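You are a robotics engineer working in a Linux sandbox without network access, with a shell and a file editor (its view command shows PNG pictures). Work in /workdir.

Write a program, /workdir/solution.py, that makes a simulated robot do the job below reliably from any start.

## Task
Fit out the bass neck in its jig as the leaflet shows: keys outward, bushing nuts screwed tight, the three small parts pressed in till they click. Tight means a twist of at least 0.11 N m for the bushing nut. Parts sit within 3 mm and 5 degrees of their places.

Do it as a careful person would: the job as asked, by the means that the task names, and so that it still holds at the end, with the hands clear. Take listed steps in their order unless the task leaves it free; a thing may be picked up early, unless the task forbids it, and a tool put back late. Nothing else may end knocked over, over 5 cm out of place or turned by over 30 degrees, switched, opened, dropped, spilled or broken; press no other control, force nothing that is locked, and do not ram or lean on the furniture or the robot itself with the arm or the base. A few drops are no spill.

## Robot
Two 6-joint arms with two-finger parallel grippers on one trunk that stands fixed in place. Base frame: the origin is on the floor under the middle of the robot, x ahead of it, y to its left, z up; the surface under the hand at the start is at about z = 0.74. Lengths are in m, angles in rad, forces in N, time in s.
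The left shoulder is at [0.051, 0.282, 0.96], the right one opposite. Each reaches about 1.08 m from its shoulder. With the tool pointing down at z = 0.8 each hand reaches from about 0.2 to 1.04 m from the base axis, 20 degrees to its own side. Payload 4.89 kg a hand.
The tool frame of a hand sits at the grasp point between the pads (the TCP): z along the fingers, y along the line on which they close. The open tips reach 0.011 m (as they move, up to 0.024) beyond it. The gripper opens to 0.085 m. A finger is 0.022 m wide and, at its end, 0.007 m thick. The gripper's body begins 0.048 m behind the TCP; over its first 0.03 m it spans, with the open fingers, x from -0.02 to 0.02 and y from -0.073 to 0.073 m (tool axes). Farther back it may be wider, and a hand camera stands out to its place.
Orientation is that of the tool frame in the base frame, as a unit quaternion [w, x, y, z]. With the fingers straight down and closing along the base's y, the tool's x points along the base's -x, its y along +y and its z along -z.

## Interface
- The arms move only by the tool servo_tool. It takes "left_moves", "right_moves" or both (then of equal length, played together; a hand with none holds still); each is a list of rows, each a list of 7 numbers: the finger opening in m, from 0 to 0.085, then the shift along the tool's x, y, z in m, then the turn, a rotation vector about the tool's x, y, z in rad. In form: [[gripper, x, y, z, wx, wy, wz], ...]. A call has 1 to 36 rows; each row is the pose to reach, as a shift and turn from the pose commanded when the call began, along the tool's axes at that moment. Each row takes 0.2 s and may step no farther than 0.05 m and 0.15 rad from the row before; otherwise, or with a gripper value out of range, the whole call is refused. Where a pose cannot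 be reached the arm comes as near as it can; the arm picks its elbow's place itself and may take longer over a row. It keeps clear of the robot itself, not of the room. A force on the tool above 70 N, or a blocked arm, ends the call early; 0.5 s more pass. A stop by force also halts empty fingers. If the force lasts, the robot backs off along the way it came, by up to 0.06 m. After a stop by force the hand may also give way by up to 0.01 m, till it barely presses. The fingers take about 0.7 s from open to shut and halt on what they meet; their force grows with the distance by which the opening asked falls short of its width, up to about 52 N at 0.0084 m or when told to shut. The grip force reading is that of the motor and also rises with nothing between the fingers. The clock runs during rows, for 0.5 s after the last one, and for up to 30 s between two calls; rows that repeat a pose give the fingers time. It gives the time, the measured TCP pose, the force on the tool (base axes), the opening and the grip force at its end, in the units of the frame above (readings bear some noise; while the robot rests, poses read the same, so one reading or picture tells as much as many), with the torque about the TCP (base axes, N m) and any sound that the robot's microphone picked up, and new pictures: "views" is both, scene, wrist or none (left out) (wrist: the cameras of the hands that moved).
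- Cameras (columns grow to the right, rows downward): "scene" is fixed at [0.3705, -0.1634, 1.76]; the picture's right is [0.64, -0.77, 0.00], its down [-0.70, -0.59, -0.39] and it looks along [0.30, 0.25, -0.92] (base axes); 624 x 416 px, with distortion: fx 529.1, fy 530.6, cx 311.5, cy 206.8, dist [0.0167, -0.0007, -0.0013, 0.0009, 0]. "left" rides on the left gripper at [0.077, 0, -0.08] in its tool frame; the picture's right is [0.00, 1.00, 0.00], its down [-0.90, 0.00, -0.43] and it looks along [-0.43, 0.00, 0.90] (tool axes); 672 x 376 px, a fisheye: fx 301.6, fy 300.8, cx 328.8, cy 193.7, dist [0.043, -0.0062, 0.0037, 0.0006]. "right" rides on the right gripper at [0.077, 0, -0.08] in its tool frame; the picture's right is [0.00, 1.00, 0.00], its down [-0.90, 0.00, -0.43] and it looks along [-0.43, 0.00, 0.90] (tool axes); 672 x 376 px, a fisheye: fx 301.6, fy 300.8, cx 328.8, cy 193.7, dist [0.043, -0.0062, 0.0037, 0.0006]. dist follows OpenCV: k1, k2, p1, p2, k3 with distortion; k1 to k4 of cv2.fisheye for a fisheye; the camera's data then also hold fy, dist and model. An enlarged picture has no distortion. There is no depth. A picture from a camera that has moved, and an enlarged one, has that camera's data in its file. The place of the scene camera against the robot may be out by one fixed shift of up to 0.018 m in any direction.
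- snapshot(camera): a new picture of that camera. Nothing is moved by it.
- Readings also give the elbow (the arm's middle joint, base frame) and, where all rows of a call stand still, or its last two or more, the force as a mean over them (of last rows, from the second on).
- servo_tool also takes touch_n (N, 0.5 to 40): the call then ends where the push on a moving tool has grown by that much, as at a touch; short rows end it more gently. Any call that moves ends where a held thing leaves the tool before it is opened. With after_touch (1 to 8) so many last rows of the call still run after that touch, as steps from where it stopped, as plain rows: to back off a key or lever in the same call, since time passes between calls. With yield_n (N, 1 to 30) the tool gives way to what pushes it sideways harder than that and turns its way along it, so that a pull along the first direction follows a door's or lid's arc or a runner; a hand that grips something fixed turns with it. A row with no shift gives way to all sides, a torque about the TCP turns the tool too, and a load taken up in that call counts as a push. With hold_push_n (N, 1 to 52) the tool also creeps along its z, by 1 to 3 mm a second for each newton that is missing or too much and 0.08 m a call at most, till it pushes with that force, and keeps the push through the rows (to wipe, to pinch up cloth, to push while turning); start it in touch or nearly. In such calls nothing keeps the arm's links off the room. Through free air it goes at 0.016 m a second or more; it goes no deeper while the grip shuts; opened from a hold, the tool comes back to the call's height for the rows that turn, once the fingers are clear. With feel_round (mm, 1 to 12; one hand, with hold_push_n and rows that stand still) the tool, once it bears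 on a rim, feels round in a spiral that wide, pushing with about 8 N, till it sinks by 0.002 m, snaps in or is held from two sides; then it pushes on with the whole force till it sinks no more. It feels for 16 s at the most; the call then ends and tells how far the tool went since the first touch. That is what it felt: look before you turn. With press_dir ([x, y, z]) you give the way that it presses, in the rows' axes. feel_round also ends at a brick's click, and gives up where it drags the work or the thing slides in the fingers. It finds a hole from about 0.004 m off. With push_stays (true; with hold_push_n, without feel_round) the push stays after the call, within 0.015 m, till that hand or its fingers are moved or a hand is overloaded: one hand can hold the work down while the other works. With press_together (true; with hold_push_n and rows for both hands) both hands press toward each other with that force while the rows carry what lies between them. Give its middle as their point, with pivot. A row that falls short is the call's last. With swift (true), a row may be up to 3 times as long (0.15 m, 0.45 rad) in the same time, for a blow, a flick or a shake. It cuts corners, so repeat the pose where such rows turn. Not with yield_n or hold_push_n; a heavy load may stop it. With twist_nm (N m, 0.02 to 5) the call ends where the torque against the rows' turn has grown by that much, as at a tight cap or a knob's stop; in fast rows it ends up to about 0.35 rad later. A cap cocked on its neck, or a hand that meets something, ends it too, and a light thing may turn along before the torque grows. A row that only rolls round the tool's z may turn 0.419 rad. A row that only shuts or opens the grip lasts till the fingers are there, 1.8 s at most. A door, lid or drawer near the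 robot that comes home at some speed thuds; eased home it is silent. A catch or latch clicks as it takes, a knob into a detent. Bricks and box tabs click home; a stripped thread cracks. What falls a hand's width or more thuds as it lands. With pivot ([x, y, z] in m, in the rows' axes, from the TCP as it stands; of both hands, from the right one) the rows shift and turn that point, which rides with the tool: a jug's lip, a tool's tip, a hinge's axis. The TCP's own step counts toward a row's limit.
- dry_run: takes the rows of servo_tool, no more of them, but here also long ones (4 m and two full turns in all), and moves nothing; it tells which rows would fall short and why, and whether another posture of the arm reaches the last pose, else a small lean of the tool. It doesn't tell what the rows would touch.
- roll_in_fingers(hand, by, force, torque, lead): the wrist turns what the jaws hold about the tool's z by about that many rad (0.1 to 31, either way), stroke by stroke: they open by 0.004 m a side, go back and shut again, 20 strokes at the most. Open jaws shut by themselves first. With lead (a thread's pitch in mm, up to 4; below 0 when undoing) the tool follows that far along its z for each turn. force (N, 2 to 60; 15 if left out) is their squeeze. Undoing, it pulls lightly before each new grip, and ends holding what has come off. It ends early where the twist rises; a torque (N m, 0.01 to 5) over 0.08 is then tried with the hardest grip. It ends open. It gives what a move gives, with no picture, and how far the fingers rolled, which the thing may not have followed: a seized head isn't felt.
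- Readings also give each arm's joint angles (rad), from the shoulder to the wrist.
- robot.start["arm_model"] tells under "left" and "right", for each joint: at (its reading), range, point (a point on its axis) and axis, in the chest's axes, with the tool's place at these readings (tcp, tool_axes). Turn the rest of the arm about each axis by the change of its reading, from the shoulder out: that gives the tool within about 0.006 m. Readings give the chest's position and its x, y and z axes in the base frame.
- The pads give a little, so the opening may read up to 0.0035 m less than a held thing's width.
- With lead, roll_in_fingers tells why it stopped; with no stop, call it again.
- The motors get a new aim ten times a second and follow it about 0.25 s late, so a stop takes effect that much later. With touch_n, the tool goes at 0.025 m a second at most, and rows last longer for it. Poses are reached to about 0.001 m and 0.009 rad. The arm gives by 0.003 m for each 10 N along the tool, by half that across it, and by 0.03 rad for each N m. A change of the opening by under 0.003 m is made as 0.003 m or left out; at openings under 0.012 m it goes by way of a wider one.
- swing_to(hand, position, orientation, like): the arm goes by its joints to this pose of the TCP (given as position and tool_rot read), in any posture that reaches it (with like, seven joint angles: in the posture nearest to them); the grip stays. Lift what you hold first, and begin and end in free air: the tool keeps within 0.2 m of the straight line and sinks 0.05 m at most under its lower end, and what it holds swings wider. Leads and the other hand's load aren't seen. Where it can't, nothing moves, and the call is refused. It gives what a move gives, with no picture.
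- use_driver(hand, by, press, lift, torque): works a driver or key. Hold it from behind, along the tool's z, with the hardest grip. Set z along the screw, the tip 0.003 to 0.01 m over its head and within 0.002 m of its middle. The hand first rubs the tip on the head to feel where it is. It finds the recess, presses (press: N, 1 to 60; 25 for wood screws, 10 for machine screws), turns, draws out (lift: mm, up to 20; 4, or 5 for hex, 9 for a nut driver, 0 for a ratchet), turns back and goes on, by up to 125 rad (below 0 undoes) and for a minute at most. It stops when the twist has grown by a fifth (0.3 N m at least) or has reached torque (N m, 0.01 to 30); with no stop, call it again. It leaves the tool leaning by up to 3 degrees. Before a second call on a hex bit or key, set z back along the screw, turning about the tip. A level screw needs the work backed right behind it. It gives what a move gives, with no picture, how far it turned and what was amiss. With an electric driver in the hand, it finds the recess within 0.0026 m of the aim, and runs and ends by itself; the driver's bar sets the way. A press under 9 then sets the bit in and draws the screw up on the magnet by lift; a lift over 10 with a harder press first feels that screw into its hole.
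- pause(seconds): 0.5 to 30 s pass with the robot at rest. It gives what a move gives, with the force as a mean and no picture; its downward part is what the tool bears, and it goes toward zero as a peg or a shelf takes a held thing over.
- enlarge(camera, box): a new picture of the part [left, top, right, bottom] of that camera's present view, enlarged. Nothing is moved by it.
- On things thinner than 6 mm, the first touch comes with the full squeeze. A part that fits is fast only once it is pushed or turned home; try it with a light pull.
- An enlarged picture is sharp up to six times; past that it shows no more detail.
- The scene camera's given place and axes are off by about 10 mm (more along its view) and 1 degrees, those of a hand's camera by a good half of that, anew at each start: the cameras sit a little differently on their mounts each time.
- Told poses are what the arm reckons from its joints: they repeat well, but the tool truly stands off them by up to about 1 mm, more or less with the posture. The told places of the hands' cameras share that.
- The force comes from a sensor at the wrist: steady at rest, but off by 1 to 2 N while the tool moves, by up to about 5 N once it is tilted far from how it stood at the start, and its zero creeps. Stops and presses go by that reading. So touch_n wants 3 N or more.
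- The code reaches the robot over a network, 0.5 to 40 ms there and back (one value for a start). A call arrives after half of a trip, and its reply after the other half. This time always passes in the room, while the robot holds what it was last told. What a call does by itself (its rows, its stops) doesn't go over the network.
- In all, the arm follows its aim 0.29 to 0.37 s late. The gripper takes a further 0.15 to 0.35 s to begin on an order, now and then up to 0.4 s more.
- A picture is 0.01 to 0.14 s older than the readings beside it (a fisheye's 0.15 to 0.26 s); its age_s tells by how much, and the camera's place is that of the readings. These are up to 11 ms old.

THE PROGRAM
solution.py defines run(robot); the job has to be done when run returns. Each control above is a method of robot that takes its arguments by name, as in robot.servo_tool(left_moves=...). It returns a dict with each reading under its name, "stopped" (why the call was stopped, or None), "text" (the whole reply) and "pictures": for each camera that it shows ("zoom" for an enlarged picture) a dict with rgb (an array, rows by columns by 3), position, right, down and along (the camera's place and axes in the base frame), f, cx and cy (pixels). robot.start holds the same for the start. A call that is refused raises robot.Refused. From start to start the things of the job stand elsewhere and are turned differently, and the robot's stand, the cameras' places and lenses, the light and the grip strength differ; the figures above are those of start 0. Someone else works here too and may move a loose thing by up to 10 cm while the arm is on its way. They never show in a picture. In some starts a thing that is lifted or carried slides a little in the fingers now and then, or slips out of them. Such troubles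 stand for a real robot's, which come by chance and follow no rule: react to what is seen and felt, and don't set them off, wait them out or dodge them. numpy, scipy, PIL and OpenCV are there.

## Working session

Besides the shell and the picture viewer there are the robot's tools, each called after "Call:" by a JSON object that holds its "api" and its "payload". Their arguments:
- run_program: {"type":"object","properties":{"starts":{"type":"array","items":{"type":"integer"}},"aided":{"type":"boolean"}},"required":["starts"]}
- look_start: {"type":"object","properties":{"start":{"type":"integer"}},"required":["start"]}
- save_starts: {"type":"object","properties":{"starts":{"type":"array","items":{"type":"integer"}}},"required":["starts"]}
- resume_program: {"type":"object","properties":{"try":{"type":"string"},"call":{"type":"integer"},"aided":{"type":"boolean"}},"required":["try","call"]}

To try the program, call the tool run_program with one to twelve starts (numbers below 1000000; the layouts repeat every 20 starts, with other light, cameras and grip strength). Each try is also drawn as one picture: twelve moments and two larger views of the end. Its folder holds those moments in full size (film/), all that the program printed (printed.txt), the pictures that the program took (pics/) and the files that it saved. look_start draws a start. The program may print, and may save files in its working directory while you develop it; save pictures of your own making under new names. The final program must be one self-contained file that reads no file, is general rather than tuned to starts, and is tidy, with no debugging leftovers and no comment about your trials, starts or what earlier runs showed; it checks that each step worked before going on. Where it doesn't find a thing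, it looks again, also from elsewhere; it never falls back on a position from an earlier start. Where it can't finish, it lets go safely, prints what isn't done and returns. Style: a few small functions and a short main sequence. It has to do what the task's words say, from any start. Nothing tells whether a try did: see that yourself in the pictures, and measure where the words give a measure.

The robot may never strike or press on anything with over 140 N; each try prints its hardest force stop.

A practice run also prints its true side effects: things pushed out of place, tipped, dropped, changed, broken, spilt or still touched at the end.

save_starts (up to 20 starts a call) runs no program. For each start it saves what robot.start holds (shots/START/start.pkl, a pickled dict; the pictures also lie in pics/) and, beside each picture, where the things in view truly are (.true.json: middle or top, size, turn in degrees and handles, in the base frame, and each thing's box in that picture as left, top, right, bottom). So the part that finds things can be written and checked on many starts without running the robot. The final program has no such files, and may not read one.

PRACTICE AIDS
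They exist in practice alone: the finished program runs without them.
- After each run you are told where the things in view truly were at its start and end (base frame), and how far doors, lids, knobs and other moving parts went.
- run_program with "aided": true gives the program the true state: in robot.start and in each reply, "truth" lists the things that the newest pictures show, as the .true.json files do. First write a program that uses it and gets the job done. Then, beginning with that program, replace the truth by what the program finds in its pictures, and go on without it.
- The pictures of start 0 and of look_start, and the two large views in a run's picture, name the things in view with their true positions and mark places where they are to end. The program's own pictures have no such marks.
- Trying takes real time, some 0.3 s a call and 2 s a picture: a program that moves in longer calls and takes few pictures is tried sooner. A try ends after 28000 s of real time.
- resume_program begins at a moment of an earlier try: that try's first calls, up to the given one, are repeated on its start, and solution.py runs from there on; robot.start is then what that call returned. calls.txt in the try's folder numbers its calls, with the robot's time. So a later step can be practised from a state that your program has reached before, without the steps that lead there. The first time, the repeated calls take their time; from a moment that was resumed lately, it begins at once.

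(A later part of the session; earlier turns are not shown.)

```bash
cd /workdir && cat src/f_bench.py && cat exd.py && cat dev_common.py
```

```text
# ---------------------------------------------------------------- the things on the bench

ROUND = range(0, 360, 30)
ROOM, HEADROOM = 4.5 * MM, 20 * MM


@dataclass(eq=False)
class Kind:
    """A sort of thing, in millimetres and degrees.

    lies: its ways to rest, each a tilt, the side that is down, and the range of yaws that look different
    hold: for fitting, its width between the pads and the height of the fingertips
    places, yaws: the places along its x axis that suit that hold, the best first, and the yaws of the tool
    turns: the yaws at which it may be seated
    pivot: for standing it up, the place along its z axis, its width there, how far the fingertips
        pass that place and how far the hand leans
    entry: a shift along its base that sets it on the rim, how far over its seat it then stands,
        and how far it sinks at least when it goes in
    """
    name: str
    shape: Shape
    count: int = 1
    lies: tuple = ()
    hold: tuple = ()
    places: tuple = (0,)
    yaws: tuple = (0, 180)
    turns: tuple = (0,)
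    pivot: tuple = ()
    entry: tuple = ()

    @property
    def is_round(self):
        return len(self.yaws) > 2

    def grips(self):
        """The poses of the tool, in the thing's frame, in which it is held for fitting, with their merits."""
        width, tips = np.multiply(self.hold, MM)
        for place, yaw in product(self.places, self.yaws):
            yield -0.02 * abs(place - self.places[0]), tool_pose([place * MM, 0, tips + tip_reach(width)], np.radians(yaw))

    def rests(self, tilt, down, span):
        """The poses in which it rests in one way on the level z = 0, with its axis over the origin."""
        R = rot(np.radians(tilt) * Y) @ rot(-np.radians(down) * Z)
        T = pose([*-R[:2, 2] * self.shape.middle[2], -(self.shape.points @ R[2]).min()], R)
        step = min(0.3, 4.5 * MM / norm(apply(T, self.shape.points)[:, :2], axis=1).max())
        return [pose(R=rot(yaw * Z)) @ T for yaw in np.arange(0, np.radians(span), step)]


JIG = Kind("jig", jig_shape())
BOARD = Kind("parts board", board_shape())
NECK = Kind("bass neck", neck_shape(), hold=(46.3, 5), places=(195, 175, 215, 235, 155, 255))
HEAD = Kind("machine head", head_shape(), 4, ((0, 0, 360), (102, 0, 360), (102, 180, 360), (100, -90, 360)),
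            hold=(9.5, 26), yaws=ROUND, pivot=(35, 9.5, 2.5, 25), entry=(-3.5, 6, 3))
NUT = Kind("bushing nut", nut_shape(), 4, ((0, 0, 60), (180, 0, 60), (109, 0, 360), (99, 30, 360), (55, 0, 360)),
           hold=(16, 7.5), yaws=range(30, 360, 60), turns=ROUND, pivot=(5, 21.9, 3, 25), entry=(-3.5, 29.3, 20))
STRING_NUT = Kind("string nut", string_nut_shape(), 1,
                  ((90, 0, 360), (0, 0, 180), (180, 0, 180), (90, 25, 360), (90, -25, 360)),
                  hold=(6, 7), yaws=(90, 270), turns=(0, 180), pivot=(5.5, 42.8, 0, 10), entry=(3.5, 6.4, 5))
COVER = Kind("truss rod cover", cover_shape(), 1, ((0, 0, 360), (180, 0, 360)),
             hold=(22, 4.5), places=(4,), pivot=(2.5, 6.2, 0, 40), entry=(-3.5, 5, 1.2))
RETAINER = Kind("string retainer", retainer_shape(), 1, ((0, 0, 1), (180, 0, 1), (90, 0, 360), (64, 0, 360)),
                hold=(15.9, 10), yaws=ROUND, turns=ROUND, pivot=(15, 15.9, 1.5, 29), entry=(-3.5, 8, 2))
PARTS = HEAD, NUT, STRING_NUT, COVER, RETAINER


@dataclass(eq=False)
class Thing:
    """A thing at its pose. Once it is in its seat, it tells the step, the hand and the grip that put it there."""
    kind: Kind
    T: np.ndarray
    step: object = None
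    hand: Hand = None
    grip: np.ndarray = None
    done: bool = False

    @property
    def middle(self):
        return apply(self.T, self.kind.shape.middle)

    @property
    def core(self):
        return apply(self.T, self.kind.shape.middle * Z)

    @property
    def points(self):
        return apply(self.T, self.kind.shape.points)

    @property
    def cloud(self):
        return apply(self.T, self.kind.shape.cloud)

    @property
    def on_table(self):
        return self.T[2, 3] < TABLE + 4 * MM and tilt_of(self.T) < 0.04

    def distance(self, points):
        return self.kind.shape.distance(apply(inv(self.T), points))


class Bench:
    """Both hands, and what is known to lie before them."""

    def __init__(self, robot):
        self.hands, self.refused = [Hand(robot, "left"), Hand(robot, "right")], robot.Refused
        self.things, self.ground = [], np.array([[0.0, 0.2], [0.0, -0.2]])
        self.lost_at, self.failed_at, self.vain_searches = None, [], 0

    def add(self, thing):
        """Notes a thing. The ground between the things and from them to the robot is taken to be clear."""
        self.things.append(thing)
        points = np.r_[self.ground, thing.points[:, :2], thing.points[:, :2] * [0, 1]]
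        self.ground = points[ConvexHull(points).vertices]

    def drop(self, thing):
        self.things.remove(thing)
        self.lost_at = thing.middle

    def all(self, kind):
        return [thing for thing in self.things if thing.kind is kind]

    def one(self, kind):
        return self.all(kind)[0]

    def loose(self, kinds):
        return [thing for thing in self.things if thing.kind in kinds and not thing.step]

    def used_for(self, step):
        return next((thing for thing in self.things if thing.step is step), None)

    def solids(self, near, *but, within=0.12):
        """The shapes and poses of the things near a point."""
        return [(t.kind.shape, t.T) for t in self.things
                if t not in but and norm(t.middle - near) < t.kind.shape.radius + within]

    def levels(self, near):
        """The heights of the tops on which a part at this place may rest."""
        heights, tops = TABLE + np.arange(0, 0.06, 0.5 * MM), set()
        for place in near[:2] + np.r_[ring(0.012, corners=8), [[0, 0]]]:
            column = np.c_[np.tile(place, (len(heights), 1)), heights - 0.25 * MM]
            inside = np.any([t.distance(column) < 0 for t in self.things if t.kind not in PARTS], axis=0)
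            tops.add(heights[inside].max(initial=TABLE))
        return sorted(tops)

    def clearance(self, T, opening):
        """The least gap between a hand at T and the things, up to 2 cm."""
        hand = hand_shape(round(opening / MM), whole=True)
        points = apply(T, hand.cloud)
        gaps = [0.02, 4 * (points[:, 2].min() - TABLE)]
        for shape, place in self.solids(T[:3, 3], within=0.2):
            local = apply(inv(place), points)
            local = local[np.all((local > shape.points.min(0) - 0.02) & (local < shape.points.max(0) + 0.02), 1)]
            if len(local):
                gaps += [shape.distance(local, 4).min(), hand.distance(apply(inv(T) @ place, shape.points), 4).min()]
        return min(gaps)

    def beyond(self, points):
        """How far each point lies outside the known ground."""
        fence = ConvexHull(self.ground).equations
        return (points[:, :2] @ fence[:, :2].T + fence[:, 2]).max(1)

    def exposure(self, T, opening=OPEN):
        """How far a hand at T stands out over unknown ground. Tall things stand only behind the jig, leaning back."""
        points = apply(T, hand_shape(round(opening / MM), whole=True).points)
        out, height = self.beyond(points), points[:, 2] - TABLE
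        behind = points[:, 0] - self.one(JIG).points[:, 0].max()
        return (np.where(height > 0.1, np.minimum(out, behind), out) - 0.3 * height).max()

    def headroom(self, hand):
        """A function that tells how far the hand at a pose has to rise to pass over the things, even if its load sags."""
        def cells(points):
            return tuple(np.round(points[:, :2] / 0.01).astype(int).T)

        def lift_at(T):
            points = apply(T, carried)
            unknown = TABLE + 0.06 * (incomplete | (self.beyond(points) > 0.04))
            return (np.maximum(relief[cells(points)], unknown) + sag - points[:, 2]).max() + HEADROOM

        body = hand_shape(round(hand.width / MM), whole=True).cloud
        load = apply(hand.load.held, hand.load.thing.kind.shape.cloud)
        carried, sag = np.r_[body, load], np.r_[np.zeros(len(body)), 0.11 * norm(load, axis=1)]
        incomplete = sum(kind.count - len(self.all(kind)) for kind in (NECK, *PARTS)) > 1
        cloud = np.concatenate([thing.cloud for thing in self.things])
        relief = np.zeros((300, 300))
        np.maximum.at(relief, cells(cloud), cloud[:, 2])
        relief = maximum_filter(relief, 5, mode="wrap")
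        return lift_at

    def ease(self, hand, T, opening):
        """How well a pose suits a hand, as a number up to 0; minus infinity where it will not do."""
        room = self.clearance(T, opening) if hand.reaches(T) else 0
        if room < 0.8 * MM:
            return -np.inf
        twist, across = hand.coordinates(T)[6] - hand.heading(T), -hand.sign * T[1, 3]
        failures = sum(np.all(np.less(gap(T, U), (0.01, 0.2))) for U in self.failed_at)
        return (200 * min(room - ROOM, 0) - 2500 * max(0, self.exposure(T, opening) - 0.005) ** 2
                - 0.03 * twist ** 2 - 0.5 * max(0, across) - 2 * failures)

    def nearest_first(self, point):
        return self.hands[::1 if point[1] > -0.05 else -1]

    def park(self, hand):
        home = tool_pose([0.42, 0.6 * hand.sign, 1.05])
        if gap(hand.T, home)[0] > 0.02:
            hand.travel(home, rest=0)

    def go(self, hand, goal):
        """Takes a hand to a pose, with the other one out of its way. A load is carried low."""
        self.park(self.hands[hand is self.hands[0]])
        free = hand.skim(goal, self.headroom(hand)) if hand.load else hand.travel(goal)
        if free and gap(hand.T, goal)[0] > 3 * MM:
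            free = hand.move(goal, rest=2)
        if not free or gap(hand.T, goal)[0] > 4 * MM:
            log("short", pp(goal), mm(hand.T[:3, 3] - goal[:3, 3]), hand.read("joint angles"), hand.reply["text"][:200])  #D
            raise Trouble(f"the {hand.side} hand has not got to where it should")


def attempt(bench, do, *args):
    """Does something; tells whether it went without trouble."""
    try:
        do(bench, *args)
        return True
    except (Trouble, bench.refused) as trouble:
        print(f"Trouble: {trouble}")
        return False


"examine cases from logs"
from dv import *
import re,os
def parse(p):
    m=re.match(r"\[(.*)\] yaw (\S+) tilt (\S+)",p); return np.array(m[1].split(),float)*MM,np.radians(float(m[2])),float(m[3])
def cases(run):
    f=f'runs/{run}/log.txt'; f=f if os.path.exists(f) else f'runs/{run}/printed.txt'
    b=Bench.__new__(Bench); b.hands=[]; b.things=[]; b.ground=np.array([[0,.2],[0,-.2]]); s=int(run.split('start')[1])
    if os.path.exists(f'runs/{run}/state00.pkl'): J=pickle.load(open(f'runs/{run}/state00.pkl','rb'))['things'][0][1]
    else:
        T=pickle.load(open('tmp/cals.pkl','rb'))[20+s%20]['right'][1]; J=pose([*T[:2,3],TABLE],rot(yaw_of(T)*Z)); R=pickle.load(open(f'runs/{run}/views.pkl','rb'))
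        J=refine(recorded(run,[i for i in range(len(R)) if R[i]['span']==.33]),JIG.shape,J)
    b.things=[Thing(JIG,J)]
    for l in open(f):
        if m:=re.search(r'big ([a-z ]+) ([\d.]+) (.*)',l):
            p,y,_=parse(m[3])
            if float(m[2])>.55: b.things=b.things+[Thing(NECK if 'neck' in m[1] else BOARD,pose(p,rot(y*Z)))]
        if 'neck in' in l: b.things=[t for t in b.things if t.kind is not NECK]+[Thing(NECK,J@LEAFLET[4].seat)]
        if m:=re.search(r"examine ([\d.]+) \('([a-z ]+)', '(.*)'\) \[(.*)\]",l):
            yield b,float(m[1]),SMALL[m[2]],parse(m[3]),[int(x) for x in m[4].split(',')]
import sys, pickle, time, json, os; sys.path.insert(0,'/workdir')
from devrun import Counted
from dv import sheet, draw, cut
cv2.setNumThreads(1)
KINDS={k.name:k for k in (JIG,BOARD,NECK,*PARTS)}
COUNT=[0]; STOP=[None]
class Enough(Exception): pass
def checkpoint(b):
    n=b.hands[0].robot.n; k=COUNT[0]; COUNT[0]+=1
    pickle.dump(dict(n=n,ground=b.ground,lost_at=b.lost_at,start=START[0],hands=[{k:v for k,v in h.__dict__.items() if k not in('robot','load','reply')}|dict(reply={k:v for k,v in h.reply.items() if k not in('pictures','truth')}) for h in b.hands],
        things=[(t.kind.name,t.T,t.step and LEAFLET.index(t.step),t.hand and b.hands.index(t.hand),t.grip,t.done) for t in b.things]),open(f'state{k:02d}.pkl','wb'))
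    print(f'== state {k} at call {n}, real {time.time()-T0:.0f} s, cpu {time.process_time():.0f} s, sim {b.hands[0].robot.last.get("time_s")}',flush=True)
    if STOP[0] is not None and (not to_do(b) or LEAFLET.index(to_do(b)[0])>=STOP[0]): raise Enough
def load_state(robot,path):
    d=pickle.load(open(f'/workdir/runs/{path}.pkl','rb')); b=Bench.__new__(Bench); b.hands=[]; robot.start=START[0]=d['start']; robot.n=d['n']
    for q in d['hands']:
        h=Hand.__new__(Hand); h.__dict__.update(q); h.robot=robot; h.load=None; b.hands.append(h)
    b.things=[Thing(KINDS[t[0]],t[1],None if t[2] is None else LEAFLET[t[2]],None if t[3] is None else b.hands[t[3]],t[4],t[5] if len(t)>5 else t[2] is not None) for t in d['things']]
    b.failed_at=[]; b.vain_searches=0; b.ground,b.lost_at,b.refused=d['ground'],d['lost_at'],robot.Refused
    return b
START=[None]; T0=time.time(); PATIENCE=2
def snap(name,views,items,others=()):
    for v in views: cv2.imwrite(f'd{v.n:03d}_{name}.jpg',draw(v,items,others=others)[...,::-1])
LOG=open('log.txt','w'); _print=print
def log(*a,**k): _print('   ',*a,**k,file=LOG,flush=True)
def print(*a,**k):
    k.pop('flush',0); _print(*a,**k,file=LOG,flush=True)
    if not str(a[0]).startswith(('--','==')): _print(*a,**k,flush=True)
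REC=[]
_look=Hand.look
def _rec(self,target,span):
    if len(REC)>480: raise Enough
    v=_look(self,target,span); v.side=self.side
    cv2.imwrite(f'v{len(REC):03d}.png',v.rgb[...,::-1],[cv2.IMWRITE_PNG_COMPRESSION,1])
    REC.append(dict(f=v.f,centre=v.centre,told_tool=v.told_tool,on_tool=v.on_tool,width=self.width,world=self.world,mount=self.mount,side=self.side,target=np.array(target),span=span,call=self.robot.n,
        truth=self.robot.last.get('truth')))
    v.n=len(REC)-1; pickle.dump(REC,open('views.pkl','wb')); return v
Hand.look=_rec
def only_put(bench,step):
    nut=bench.used_for(step) or insert(bench,step); inspect(bench,nut); nut.done=True
# practice only: let a load fall on its way, to try the recovery
FAULTS={}; CARRIES={}
_carry=carry
def carry(bench,hand,goal):
    name=hand.load.thing.kind.name; CARRIES[name]=k=CARRIES.get(name,0)+1
    share=FAULTS.get(name,{}).get(k)
    if share is None: return _carry(bench,hand,goal)
    G=goal@inv(hand.load.held); bench.park(bench.hands[hand is bench.hands[0]])
    if share>0:
        a,b=hand.coordinates(hand.T),hand.coordinates(G); c=a+(b-a)*share; M=pose(c[:3],rot(c[3:6])@rot(c[6]*Z)@DOWN)
        lift=bench.headroom(hand); hand.skim(raised(M,max(0,lift(M))),lift)
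    keep,load=hand.opening,hand.load; hand.load=None; hand.grip(load.width+.014); hand.grip(keep); hand.load=load
    print(f'PRACTICE DROP of {name} at',mm(hand.T[:3,3]))
    raise Trouble(f'the {name} has slipped out')
def dev_run(robot,resume=None,roll=(5,6,7,8),stop=None,faults=None):
    robot=Counted(robot); STOP[0]=stop
    key=round(float(robot.start['left_position'][0]),4)
    if callable(faults): faults=faults(np.random.default_rng(int(key*1e4)))
    FAULTS.update(faults or {})
    for k,s in enumerate(LEAFLET):
        if s.kind is NUT and k not in roll: s.do=only_put
    try:
        if resume: b=load_state(robot,resume); ok=True
        else:
            START[0]={k:v for k,v in robot.start.items() if k!='truth'}
            b=Bench(robot); ok=attempt(b,take_stock) or attempt(b,take_stock); checkpoint(b)
        if ok: work(b)
    except Enough: pass
    attempt(b,withdraw)
    print('RESULT left:',[LEAFLET.index(s) for s in to_do(b)],f'real {time.time()-T0:.0f} s')
```

```bash
cd /workdir && cat src/a_geometry.py src/c_vision.py src/d_hand.py
```

```text
"""Fit out a bass neck in its jig, in the order of the leaflet.

Things are found by fitting the edges of their solid models to pictures from the hand cameras.
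A pose is a 4 x 4 matrix in metres; the models are drawn in millimetres.
"""
from dataclasses import dataclass
from functools import lru_cache
from itertools import product

import cv2
import numpy as np
from numpy.linalg import inv, norm
from scipy import fft
from scipy.ndimage import gaussian_filter, maximum_filter
from scipy.optimize import least_squares
from scipy.spatial import ConvexHull
from scipy.spatial.transform import Rotation

MM = 1e-3
TABLE = 0.74
X, Y, Z = np.eye(3)
DOWN = np.diag([-1.0, 1.0, -1.0])


class Trouble(Exception):
    """A step has not gone as it should."""
def log(*a, **k): print('   ', *a, **k)  #D
def snap(*a, **k): pass  #D
def checkpoint(*a, **k): pass  #D
def mm(v): return (np.asarray(v) * 1e3).round(1)  #D
def pp(T): return f"{mm(T[:3, 3])} yaw {np.degrees(yaw_of(T)):.1f} tilt {np.degrees(tilt_of(T)):.1f}"  #D


# ---------------------------------------------------------------- poses

def rot(vector):
    return Rotation.from_rotvec(vector).as_matrix()


def rotvec(R):
    return Rotation.from_matrix(R[:3, :3]).as_rotvec()


def pose(p=(0, 0, 0), R=np.eye(3)):
    T = np.eye(4)
    T[:3, :3], T[:3, 3] = R, p
    return T


def apply(T, points):
    return np.asarray(points) @ T[:3, :3].T + T[:3, 3]


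def raised(T, height):
    return pose(height * Z) @ T


def turned(T, point, vector):
    return pose(point, rot(vector)) @ pose(-point) @ T


def wrap(angle):
    return (angle + np.pi) % (2 * np.pi) - np.pi


def yaw_of(T):
    return np.arctan2(T[1, 0] - T[0, 1], T[0, 0] + T[1, 1])


def swing(a, b):
    """The shortest rotation vector that takes the unit vector a to b."""
    axis = np.cross(a, b)
    return np.arctan2(norm(axis), a @ b) * (axis / norm(axis) if norm(axis) > 1e-9 else X)


def tilt_of(T):
    return np.arccos(np.clip(T[2, 2], -1, 1))


def gap(A, B):
    """The distance and the angle between two poses."""
    return norm(A[:3, 3] - B[:3, 3]), norm(rotvec(inv(A) @ B))


def tool_pose(p, yaw=0.0, pitch=0.0):
    """Fingers down and the camera behind them as seen along yaw; pitch swings the fingers ahead."""
    return pose(p, rot(yaw * Z) @ rot(-pitch * Y) @ DOWN)


# ---------------------------------------------------------------- pictures

BINS = 8
CAMERA = pose([0.077, 0, -0.08], np.array([[0, -0.9026, -0.4305], [1, 0, 0], [0, -0.4305, 0.9026]]))


class View:
    """An enlarged picture with its camera, and what stands in the way in it."""

    def __init__(self, picture, told_axes, hand):
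        self.rgb, self.f, self.centre = picture["rgb"], picture["f"], np.array([picture["cx"], picture["cy"]])
        axes = rot(rotvec(np.array([picture["right"], picture["down"], picture["along"]]).T))
        self.told_tool = pose(picture["position"] - told_axes @ CAMERA[:3, 3], told_axes)
        self.on_tool = pose(CAMERA[:3, 3], told_axes.T @ axes)
        self.fingers = hand_shape(round(hand.width / MM))
        self.place(hand.world, hand.mount)

    def place(self, world, mount):
        """Puts the camera where the corrections for its arm and for its mount say."""
        self.tool = world @ self.told_tool
        self.T = self.tool @ pose(self.on_tool[:3, 3] + mount[:3], rot(mount[3:]) @ self.on_tool[:3, :3])

    @property
    @lru_cache(12)
    def image(self):
        return cv2.GaussianBlur(np.sqrt(self.rgb.astype(np.float32) + 10), (0, 0), 0.8)

    @property
    def eye(self):
        return self.T[:3, 3]

    def project(self, points):
        local = (np.asarray(points) - self.eye) @ self.T[:3, :3]
        return self.centre + self.f * local[..., :2] / np.maximum(local[..., 2:], 1e-3)

    def shows(self, points, margin=4):
        pixels = self.project(points)
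        return np.all((pixels > margin) & (pixels < np.array(self.rgb.shape[1::-1]) - margin), axis=-1)

    def sample(self, image, points):
        pixels = self.project(points).astype(np.float32)
        return cv2.remap(image, pixels[..., 0], pixels[..., 1], cv2.INTER_LINEAR)

    def free(self, points, others=()):
        """Which points are in the picture and hidden neither by the hand nor by the others."""
        free = self.shows(points)
        for shape, T in [(self.fingers, self.tool), *others]:
            free &= ~shape.hides(apply(inv(T), points), apply(inv(T), self.eye))
        return free

    def outline(self, shape, T, others=()):
        """The visible edge points of a shape at T, with their pixels, normals and lengths in pixels."""
        points, spans = shape.edges(apply(inv(T), self.eye))
        free = self.free(apply(T, points), others)
        points, spans = points[free], spans[free]
        pixels = self.project(apply(T, points))
        along = self.project(apply(T, points + spans)) - pixels
        length = norm(along, axis=1) + 1e-9
        return points, pixels, along[:, ::-1] * [1, -1] / length[:, None], length

    def nearest_edges(self, pixels, normals, reach):
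        """The offset along each normal to the likeliest edge within reach, and its contrast."""
        if not len(pixels):
            return np.zeros(0), np.zeros(0)
        steps = np.arange(-reach - 1.5, reach + 1.6, 0.5)
        profile = 0
        for side in (-1, 0, 1):
            grid = (pixels + side * normals[:, ::-1] * [1, -1])[:, None] + normals[:, None] * steps[:, None]
            profile += cv2.remap(self.image, grid.astype(np.float32), None, cv2.INTER_LINEAR,
                                 borderMode=cv2.BORDER_REPLICATE) / 3
        slope = norm(profile[:, 4:] - profile[:, :-4], axis=2)
        before, here, after, steps = slope[:, :-2], slope[:, 1:-1], slope[:, 2:], steps[3:-3]
        merit = ((here > before) & (here >= after)) * np.sqrt(here.clip(0, 1.5)) * np.exp(-0.85 * (steps / reach) ** 2)
        best = np.arange(len(pixels)), merit.argmax(1)
        bend = np.minimum(before[best] - 2 * here[best] + after[best], -1e-6)
        found = merit[best] > 0
        return (steps[best[1]] + 0.25 * (before[best] - after[best]) / bend) * found, here[best] * found

    def matches(self, shape, T, reach, others=()):
        """Model points, the pixels where their edges were found, their normals and weights."""
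        points, pixels, normals, length = self.outline(shape, T, others)
        offset, contrast = self.nearest_edges(pixels, normals, reach)
        weight = np.sqrt((contrast / 0.6).clip(0, 1) * (length / 3).clip(0, 1))
        return points, pixels + normals * offset[:, None], normals, weight

    def misfit(self, T, points, pixels, normals):
        return np.sum((self.project(apply(T, points)) - pixels) * normals, 1)

    def slopes(self, points, normals):
        """How the offset along each normal grows with a shift of its point."""
        local = (points - self.eye) @ self.T[:3, :3]
        inward = -np.sum(normals * local[:, :2], 1) / local[:, 2]
        return self.f / local[:, 2:] * np.c_[normals, inward] @ self.T[:3, :3].T

    def pixels_per_mm(self, point):
        return self.f * MM / norm(point - self.eye)

    @lru_cache(8)
    def field(self, shrink):
        """For each direction, how much more of an edge there is at each pixel than round about it."""
        image = cv2.resize(self.image, None, fx=1 / shrink, fy=1 / shrink, interpolation=cv2.INTER_AREA)
        du, dv = (cv2.Sobel(image, -1, k, 1 - k, scale=0.25) for k in (1, 0))
        uu, uv, vv = (np.einsum("ijk,ijk->ij", a, b) for a, b in ((du, du), (du, dv), (dv, dv)))
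        angle, strength = np.arctan2(2 * uv, uu - vv), (uu + vv) / (uu + vv + 0.25)
        maps = []
        for k in range(BINS):
            edge = strength * np.exp(5 * (np.cos(angle - 2 * np.pi * k / BINS) - 1)).astype(np.float32)
            edge = cv2.GaussianBlur(cv2.dilate(edge, np.ones((3, 3))), (0, 0), 0.8)
            maps.append((100 * (edge - 0.7 * cv2.blur(edge, (21, 21)))).round().astype(np.int8))
        return np.array(maps)

    def scores(self, shape, T, shifts, others=()):
        """The length of the shape's edges, in millimetres, that the view bears out at each shift, and their whole length."""
        points, pixels, normals, length = self.outline(shape, T, others)
        scale = self.pixels_per_mm(apply(T, shape.middle))
        shrink = max(1, round(scale / 2))
        field = self.field(shrink)
        u, v = (((pixels[:, [k]] + self.slopes(apply(T, points), np.eye(2)[[k] * len(points)]) @ shifts.T + 0.5) / shrink)
                .astype(int).clip(0, field.shape[2 - k] - 1) for k in (0, 1))
        bins = np.round(np.arctan2(normals[:, 1], normals[:, 0]) / np.pi * BINS).astype(int) % BINS
        return length / scale @ field[bins[:, None], v, u] / 100, length.sum() / scale


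def square(half, pitch):
    ticks = np.arange(-half, half + pitch / 2, pitch)
    return level(list(product(ticks, ticks)), 0)


def ranked(entries):
    return sorted(entries, key=lambda entry: -entry[0])


def scan(views, shape, poses, shifts, others=()):
    """Each pose at the best of the shifts, with its score; the best first."""
    found = []
    for T in poses:
        seen, whole = (sum(terms) for terms in zip(*(view.scores(shape, T, shifts, others) for view in views)))
        found.append((seen.max() / (whole + 10), pose(shifts[seen.argmax()]) @ T))
    return ranked(found)


def climb(views, shape, T, stride, sizes, others=()):
    """The score and the pose that strides in height, roll, pitch and yaw lead to from T."""
    for size in sizes:
        moves = size * np.multiply(list(product((0, -1, 1), repeat=4)), stride)
        poses = [raised(turned(T, apply(T, shape.middle), T[:3, :3] @ move[1:]), move[0]) for move in moves]
        score, T = scan(views, shape, poses, square(size * stride[0], size * stride[0] / 5), others)[0]
    return score, T


LYING = np.array([20 * MM, 20 * MM, 0.01 * MM, 1e-4, 1e-4, 1])
RESTING = np.array([20 * MM, 20 * MM, 0.7 * MM, 0.04, 0.04, 1])
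AFLOAT = np.array([20 * MM, 20 * MM, 10 * MM, 0.01, 0.01, 0.1])
ASLANT = np.array([20 * MM, 20 * MM, 20 * MM, 0.2, 0.2, 1])


def refine(views, shape, T, slack=LYING, reaches=(3, 2, 1.2, 0.7, 0.4), others=(), frame=None):
    """The pose near T that fits the views best. Slack is how far it may shift and turn along
    the axes of frame; reaches, in millimetres, how far off an edge may lie in each round."""
    frame = pose(apply(T, shape.middle)) if frame is None else frame
    local, change = inv(frame) @ T, np.zeros(6)
    for reach in reaches:
        pixels = [max(2, reach * view.pixels_per_mm(apply(T, shape.middle))) for view in views]
        found = [view.matches(shape, T, wide, others) for view, wide in zip(views, pixels)]
        for _ in range(3):
            rows, errors = [np.diag(1 / slack)], [change / slack]
            for view, wide, (points, targets, normals, weight) in zip(views, pixels, found):
                error = view.misfit(T, points, targets, normals)
                weight = weight / np.hypot(1, 3 * error / wide) * 2 / wide
                slope = view.slopes(apply(T, points), normals) @ frame[:3, :3]
                lever = apply(inv(frame) @ T, points) - change[:3]
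                rows.append(np.c_[slope, np.cross(lever, slope)] * weight[:, None])
                errors.append(error * weight)
            change -= np.linalg.lstsq(np.concatenate(rows), np.concatenate(errors), rcond=None)[0]
            T = frame @ pose(change[:3], rot(change[3:])) @ local
    return T


def evidence(views, shape, T, others=(), reach=0.5):
    """The share of the shape's visible edges that the views bear out, from 0 to 1."""
    seen = total = 0
    for view in views:
        _, pixels, normals, length = view.outline(shape, T, others)
        scale = view.pixels_per_mm(apply(T, shape.middle))
        wide = max(1.5, reach * scale)
        offset, contrast = view.nearest_edges(pixels, normals, wide)
        seen += length @ ((contrast / 0.6).clip(0, 1) * np.exp(-(offset / wide) ** 2)) / scale
        total += length.sum() / scale
    return seen / (total + 10)


# ---------------------------------------------------------------- hands

OPEN = 0.085
CRUISE = TABLE + 0.14


def aim(target, distance, yaw, lean):
    """The tool pose whose camera sees the target clear of the fingers, along yaw, leaning from the vertical."""
    sight = rot(yaw * Z) @ rot(-lean * Y) @ -Z
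    R = tool_pose((0, 0, 0), yaw, lean - 0.22)[:3, :3]
    return pose(target - distance * sight - R @ CAMERA[:3, 3], R)


class Hand:
    """One arm with its gripper and camera. Its poses are in the frame that both hands share."""

    def __init__(self, robot, side):
        self.robot, self.side, self.reply = robot, side, robot.start
        model, turning = robot.start["arm_model"][side], [0, 1, 3, 4, 5, 6]
        chest = pose(robot.start["chest position"], np.array(robot.start["chest axes"]).T)
        self.joints = apply(chest, np.array(model["point"])[turning])
        self.axes = np.array(model["axis"])[turning] @ chest[:3, :3].T
        self.rest_angles = np.array(model["at"])[turning]
        self.rest = chest @ pose(model["tcp"], np.array(model["tool_axes"]).T)
        self.sign = np.sign(self.joints[0, 1])
        self.world, self.mount = np.eye(4), np.zeros(6)
        self.offsets = [robot.start["pictures"][side]["position"] - apply(self.reading, CAMERA[:3, 3])]
        self.opening, self.commanded, self.load, self.heard = OPEN, self.told, None, ""

    def read(self, name):
        return np.array(self.reply[f"{self.side}_{name}"])

    @property
    def reading(self):
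        return pose(self.read("position"), Rotation.from_quat(self.read("tool_rot")[[1, 2, 3, 0]]).as_matrix())

    @property
    def told(self):
        """The reading, less the offset by which it stands off the camera's told place."""
        return pose(np.mean(self.offsets, 0)) @ self.reading

    @property
    def T(self):
        return self.world @ self.told

    @property
    def width(self):
        return float(self.read("grip_width"))

    @property
    def holds(self):
        return self.width > self.opening + 2.5 * MM

    def outward(self, T):
        """The level way from the shoulder to the wrist, with the tool at T."""
        return (T[:3, 3] - 0.26 * T[:3, 2] - self.joints[0]) * [1, 1, 0]

    def heading(self, T):
        """The direction in which the arm stands out to reach T."""
        out = self.outward(T)
        return np.arctan2(out[1], out[0]) + self.sign * np.arcsin(min(1, 0.133 / norm(out)))

    def coordinates(self, T):
        """Position, lean and yaw of T, the yaw counted as the last joint would turn."""
        lean = swing(-Z, T[:3, 2])
        yaw, heading = yaw_of(rot(-lean) @ T[:3, :3] @ DOWN), self.heading(T)
        return np.r_[T[:3, 3], lean, heading + wrap(yaw - heading)]

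    def chain(self, angles):
        T, points, axes = np.eye(4), [], []
        for point, axis, R in zip(self.joints, self.axes, rot(self.axes * (angles - self.rest_angles)[:, None])):
            points.append(apply(T, point))
            axes.append(T[:3, :3] @ axis)
            T = T @ pose(point - R @ point, R)
        return T @ self.rest, np.array(points), np.array(axes)

    def reaches(self, T):
        """Tells whether the arm is at ease at T, with its wrist well away from the other arm."""
        heading = self.heading(T)
        q = np.array([-self.sign * heading, 0.4, 1.6, 2.0, 1.57, self.sign * (self.coordinates(T)[6] - heading)])
        for _ in range(20):
            F, points, axes = self.chain(q)
            error = np.r_[T[:3, 3] - F[:3, 3], rotvec(T @ inv(F))]
            if abs(error).max() < 1e-3:
                apart = norm(points[3:, :2] - points[0, :2] * [1, -1], axis=1).min() > 0.38
                return apart and q[1] > -0.5 and 0.35 < q[2] < 2.78 and 0.4 < q[4] < 2.74 and abs(q[5]) < 2.9
            J = np.c_[np.cross(axes, F[:3, 3] - points), axes].T
            step = J.T @ np.linalg.solve(J @ J.T + 1e-4 * np.eye(6), error)
            q += step / max(1, 2 * abs(step).max())
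        return False

    def play(self, path, **options):
        """Runs through the told poses of path; tells whether nothing stopped the hand."""
        while path:
            steps, last = [], self.commanded
            while path and len(steps) < 20:
                shares, change = max(np.divide(gap(last, path[0]), (0.047, 0.145))), inv(last) @ path[0]
                if shares > 1:
                    last = last @ pose(change[:3, 3] / np.ceil(shares), rot(rotvec(change) / np.ceil(shares)))
                else:
                    last, path = path[0], path[1:]
                steps.append(inv(self.commanded) @ last)
            rows = [[float(v) for v in (self.opening, *T[:3, 3], *rotvec(T))] for T in steps]
            self.reply = self.robot.servo_tool(**{f"{self.side}_moves": rows}, views="none", **options)
            self.heard += str(self.reply.get("heard", ""))
            if self.reply.get("heard") or self.reply["stopped"] and "as much as was asked" not in str(self.reply["stopped"]): log("  [", str(self.reply["stopped"])[:150], "| heard", self.reply.get("heard", ""), "]")  #D
            self.commanded = self.commanded @ steps[-1]
            distance, angle = gap(self.commanded, self.told)
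            if self.reply["stopped"] or distance > 3 * MM or angle > 0.03:
                self.commanded = self.told
            if self.load and "left the tool" in str(self.reply["stopped"]):
                raise Trouble(f"the {self.load.thing.kind.name} has slipped out")
            if self.reply["stopped"]:
                return False
        return True

    def path(self, *goals, step=0.035):
        """Told poses that ease from one goal to the next, with the wrist kept off the shoulder."""
        poses, ends = [], [self.commanded, *(inv(self.world) @ goal for goal in goals)]
        for A, B in zip(ends, ends[1:]):
            a, b = self.coordinates(A), self.coordinates(B)
            turn = norm((b - a)[3:6]) + abs(b - a)[6]
            count = int(np.ceil(1.5 * max(norm((b - a)[:3]) / step, turn / 0.14, 0.1)))
            t = np.arange(1, count + 1)[:, None] / count
            least = min(0.3, norm(self.outward(A)), norm(self.outward(B)))
            for c in a + (b - a) * t * t * (3 - 2 * t):
                T = pose(c[:3], rot(c[3:6]) @ rot(c[6] * Z) @ DOWN)
                poses.append(pose(self.outward(T) * max(0, least / norm(self.outward(T)) - 1)) @ T)
        return poses

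    def move(self, *goals, step=0.035, rest=0, **options):
        path = self.path(*goals, step=step)
        return self.play(path + path[-1:] * rest, **options)

    def travel(self, goal, rest=2):
        """Goes to the goal above everything that lies on the bench."""
        here = self.world @ self.commanded
        if gap(here, goal)[0] < 0.03 and gap(here, goal)[1] < 0.2:
            return self.move(goal, rest=rest)
        way = [raised(T, max(0, CRUISE - T[2, 3])) for T in (here, goal)]
        return self.move(*way, goal, rest=rest)

    def skim(self, goal, lift_at):
        """Goes to the goal over one flat hump, no higher than lift_at asks for each pose on the straight way."""
        line = [self.commanded, *self.path(goal)]
        heights = maximum_filter([T[2, 3] + max(0, lift_at(self.world @ T)) for T in line], 3)
        heights = np.minimum(np.maximum.accumulate(heights), np.maximum.accumulate(heights[::-1])[::-1])
        order = np.arange(len(line))
        heights = (heights - 0.015 * abs(order - order[:, None])).max(1)
        way = [raised(T, height - T[2, 3]) for T, height in zip(line, heights)]
        return self.move(self.world @ way[0]) and self.play(way[1:]) and self.move(goal, rest=2)

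    def settle(self, goal, within=0.3 * MM):
        """Goes to the goal; the joints stick and slip, so it takes a few nudges to stand right over it."""
        self.move(goal, step=0.01, rest=2)
        for _ in range(8):
            miss = (goal[:3, 3] - self.T[:3, 3]) * [1, 1, 0]
            if norm(miss) < within:
                break
            self.play([pose(0.6 * miss) @ self.commanded] * 2)

    def rise(self, by, step=0.01, up=Z, **options):
        """Moves up or down from where the hand is aimed; tells whether nothing stopped it."""
        count = int(np.ceil(abs(by) / step + 1e-9))
        return self.play([pose(up * by * (k + 1) / count) @ self.commanded for k in range(count)], **options)

    def touch_down(self, height, step=1.5 * MM, force=4, up=Z):
        """Goes down to a height; tells whether the hand met something on the way."""
        return not self.rise(height - self.T[2, 3], step, up, touch_n=force)

    def push(self, force):
        self.play([self.commanded] * 6, hold_push_n=force)
        self.commanded = self.told

    def roll(self, by, **options):
        """Turns what the fingers hold; tells whether it has come tight."""
        self.reply = self.robot.roll_in_fingers(hand=self.side, by=by, **options)
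        self.opening, self.commanded = self.width, self.told
        log("rolled", self.reply.get("fingers rolled"), self.reply["stopped"], self.reply.get("heard", ""))  #D
        return "rose to the torque" in str(self.reply["stopped"])

    def grip(self, opening):
        self.opening = float(np.clip(opening, 0, OPEN))
        self.play([self.commanded] * 4)

    def look(self, target, span):
        """An enlarged picture that takes in about span metres round the target."""
        lens = self.robot.start["pictures"][self.side]
        sight = apply(inv(self.T @ pose(self.mount[:3]) @ CAMERA), target)
        off = np.arctan2(norm(sight[:2]), sight[2])
        bent = off * (1 + lens["dist"] @ off ** np.array([2, 4, 6, 8]))
        middle = [lens["cx"], lens["cy"]] + lens["f"] * bent * sight[:2] / (norm(sight[:2]) + 1e-9)
        size = np.array(lens["rgb"].shape[1::-1])
        half = np.clip(lens["f"] * np.arctan(span / 2 / norm(sight)), size[0] / 12, size[0] / 3) * np.array([1, 0.5])
        middle = np.clip(middle, half, size - half)
        box = [int(v) for v in (*(middle - half), *(middle + half))]
        picture = self.robot.enlarge(camera=self.side, box=box)["pictures"]["zoom"]
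        self.offsets.append(picture["position"] - apply(self.reading, CAMERA[:3, 3]))
        return View(picture, self.told[:3, :3], self)
```

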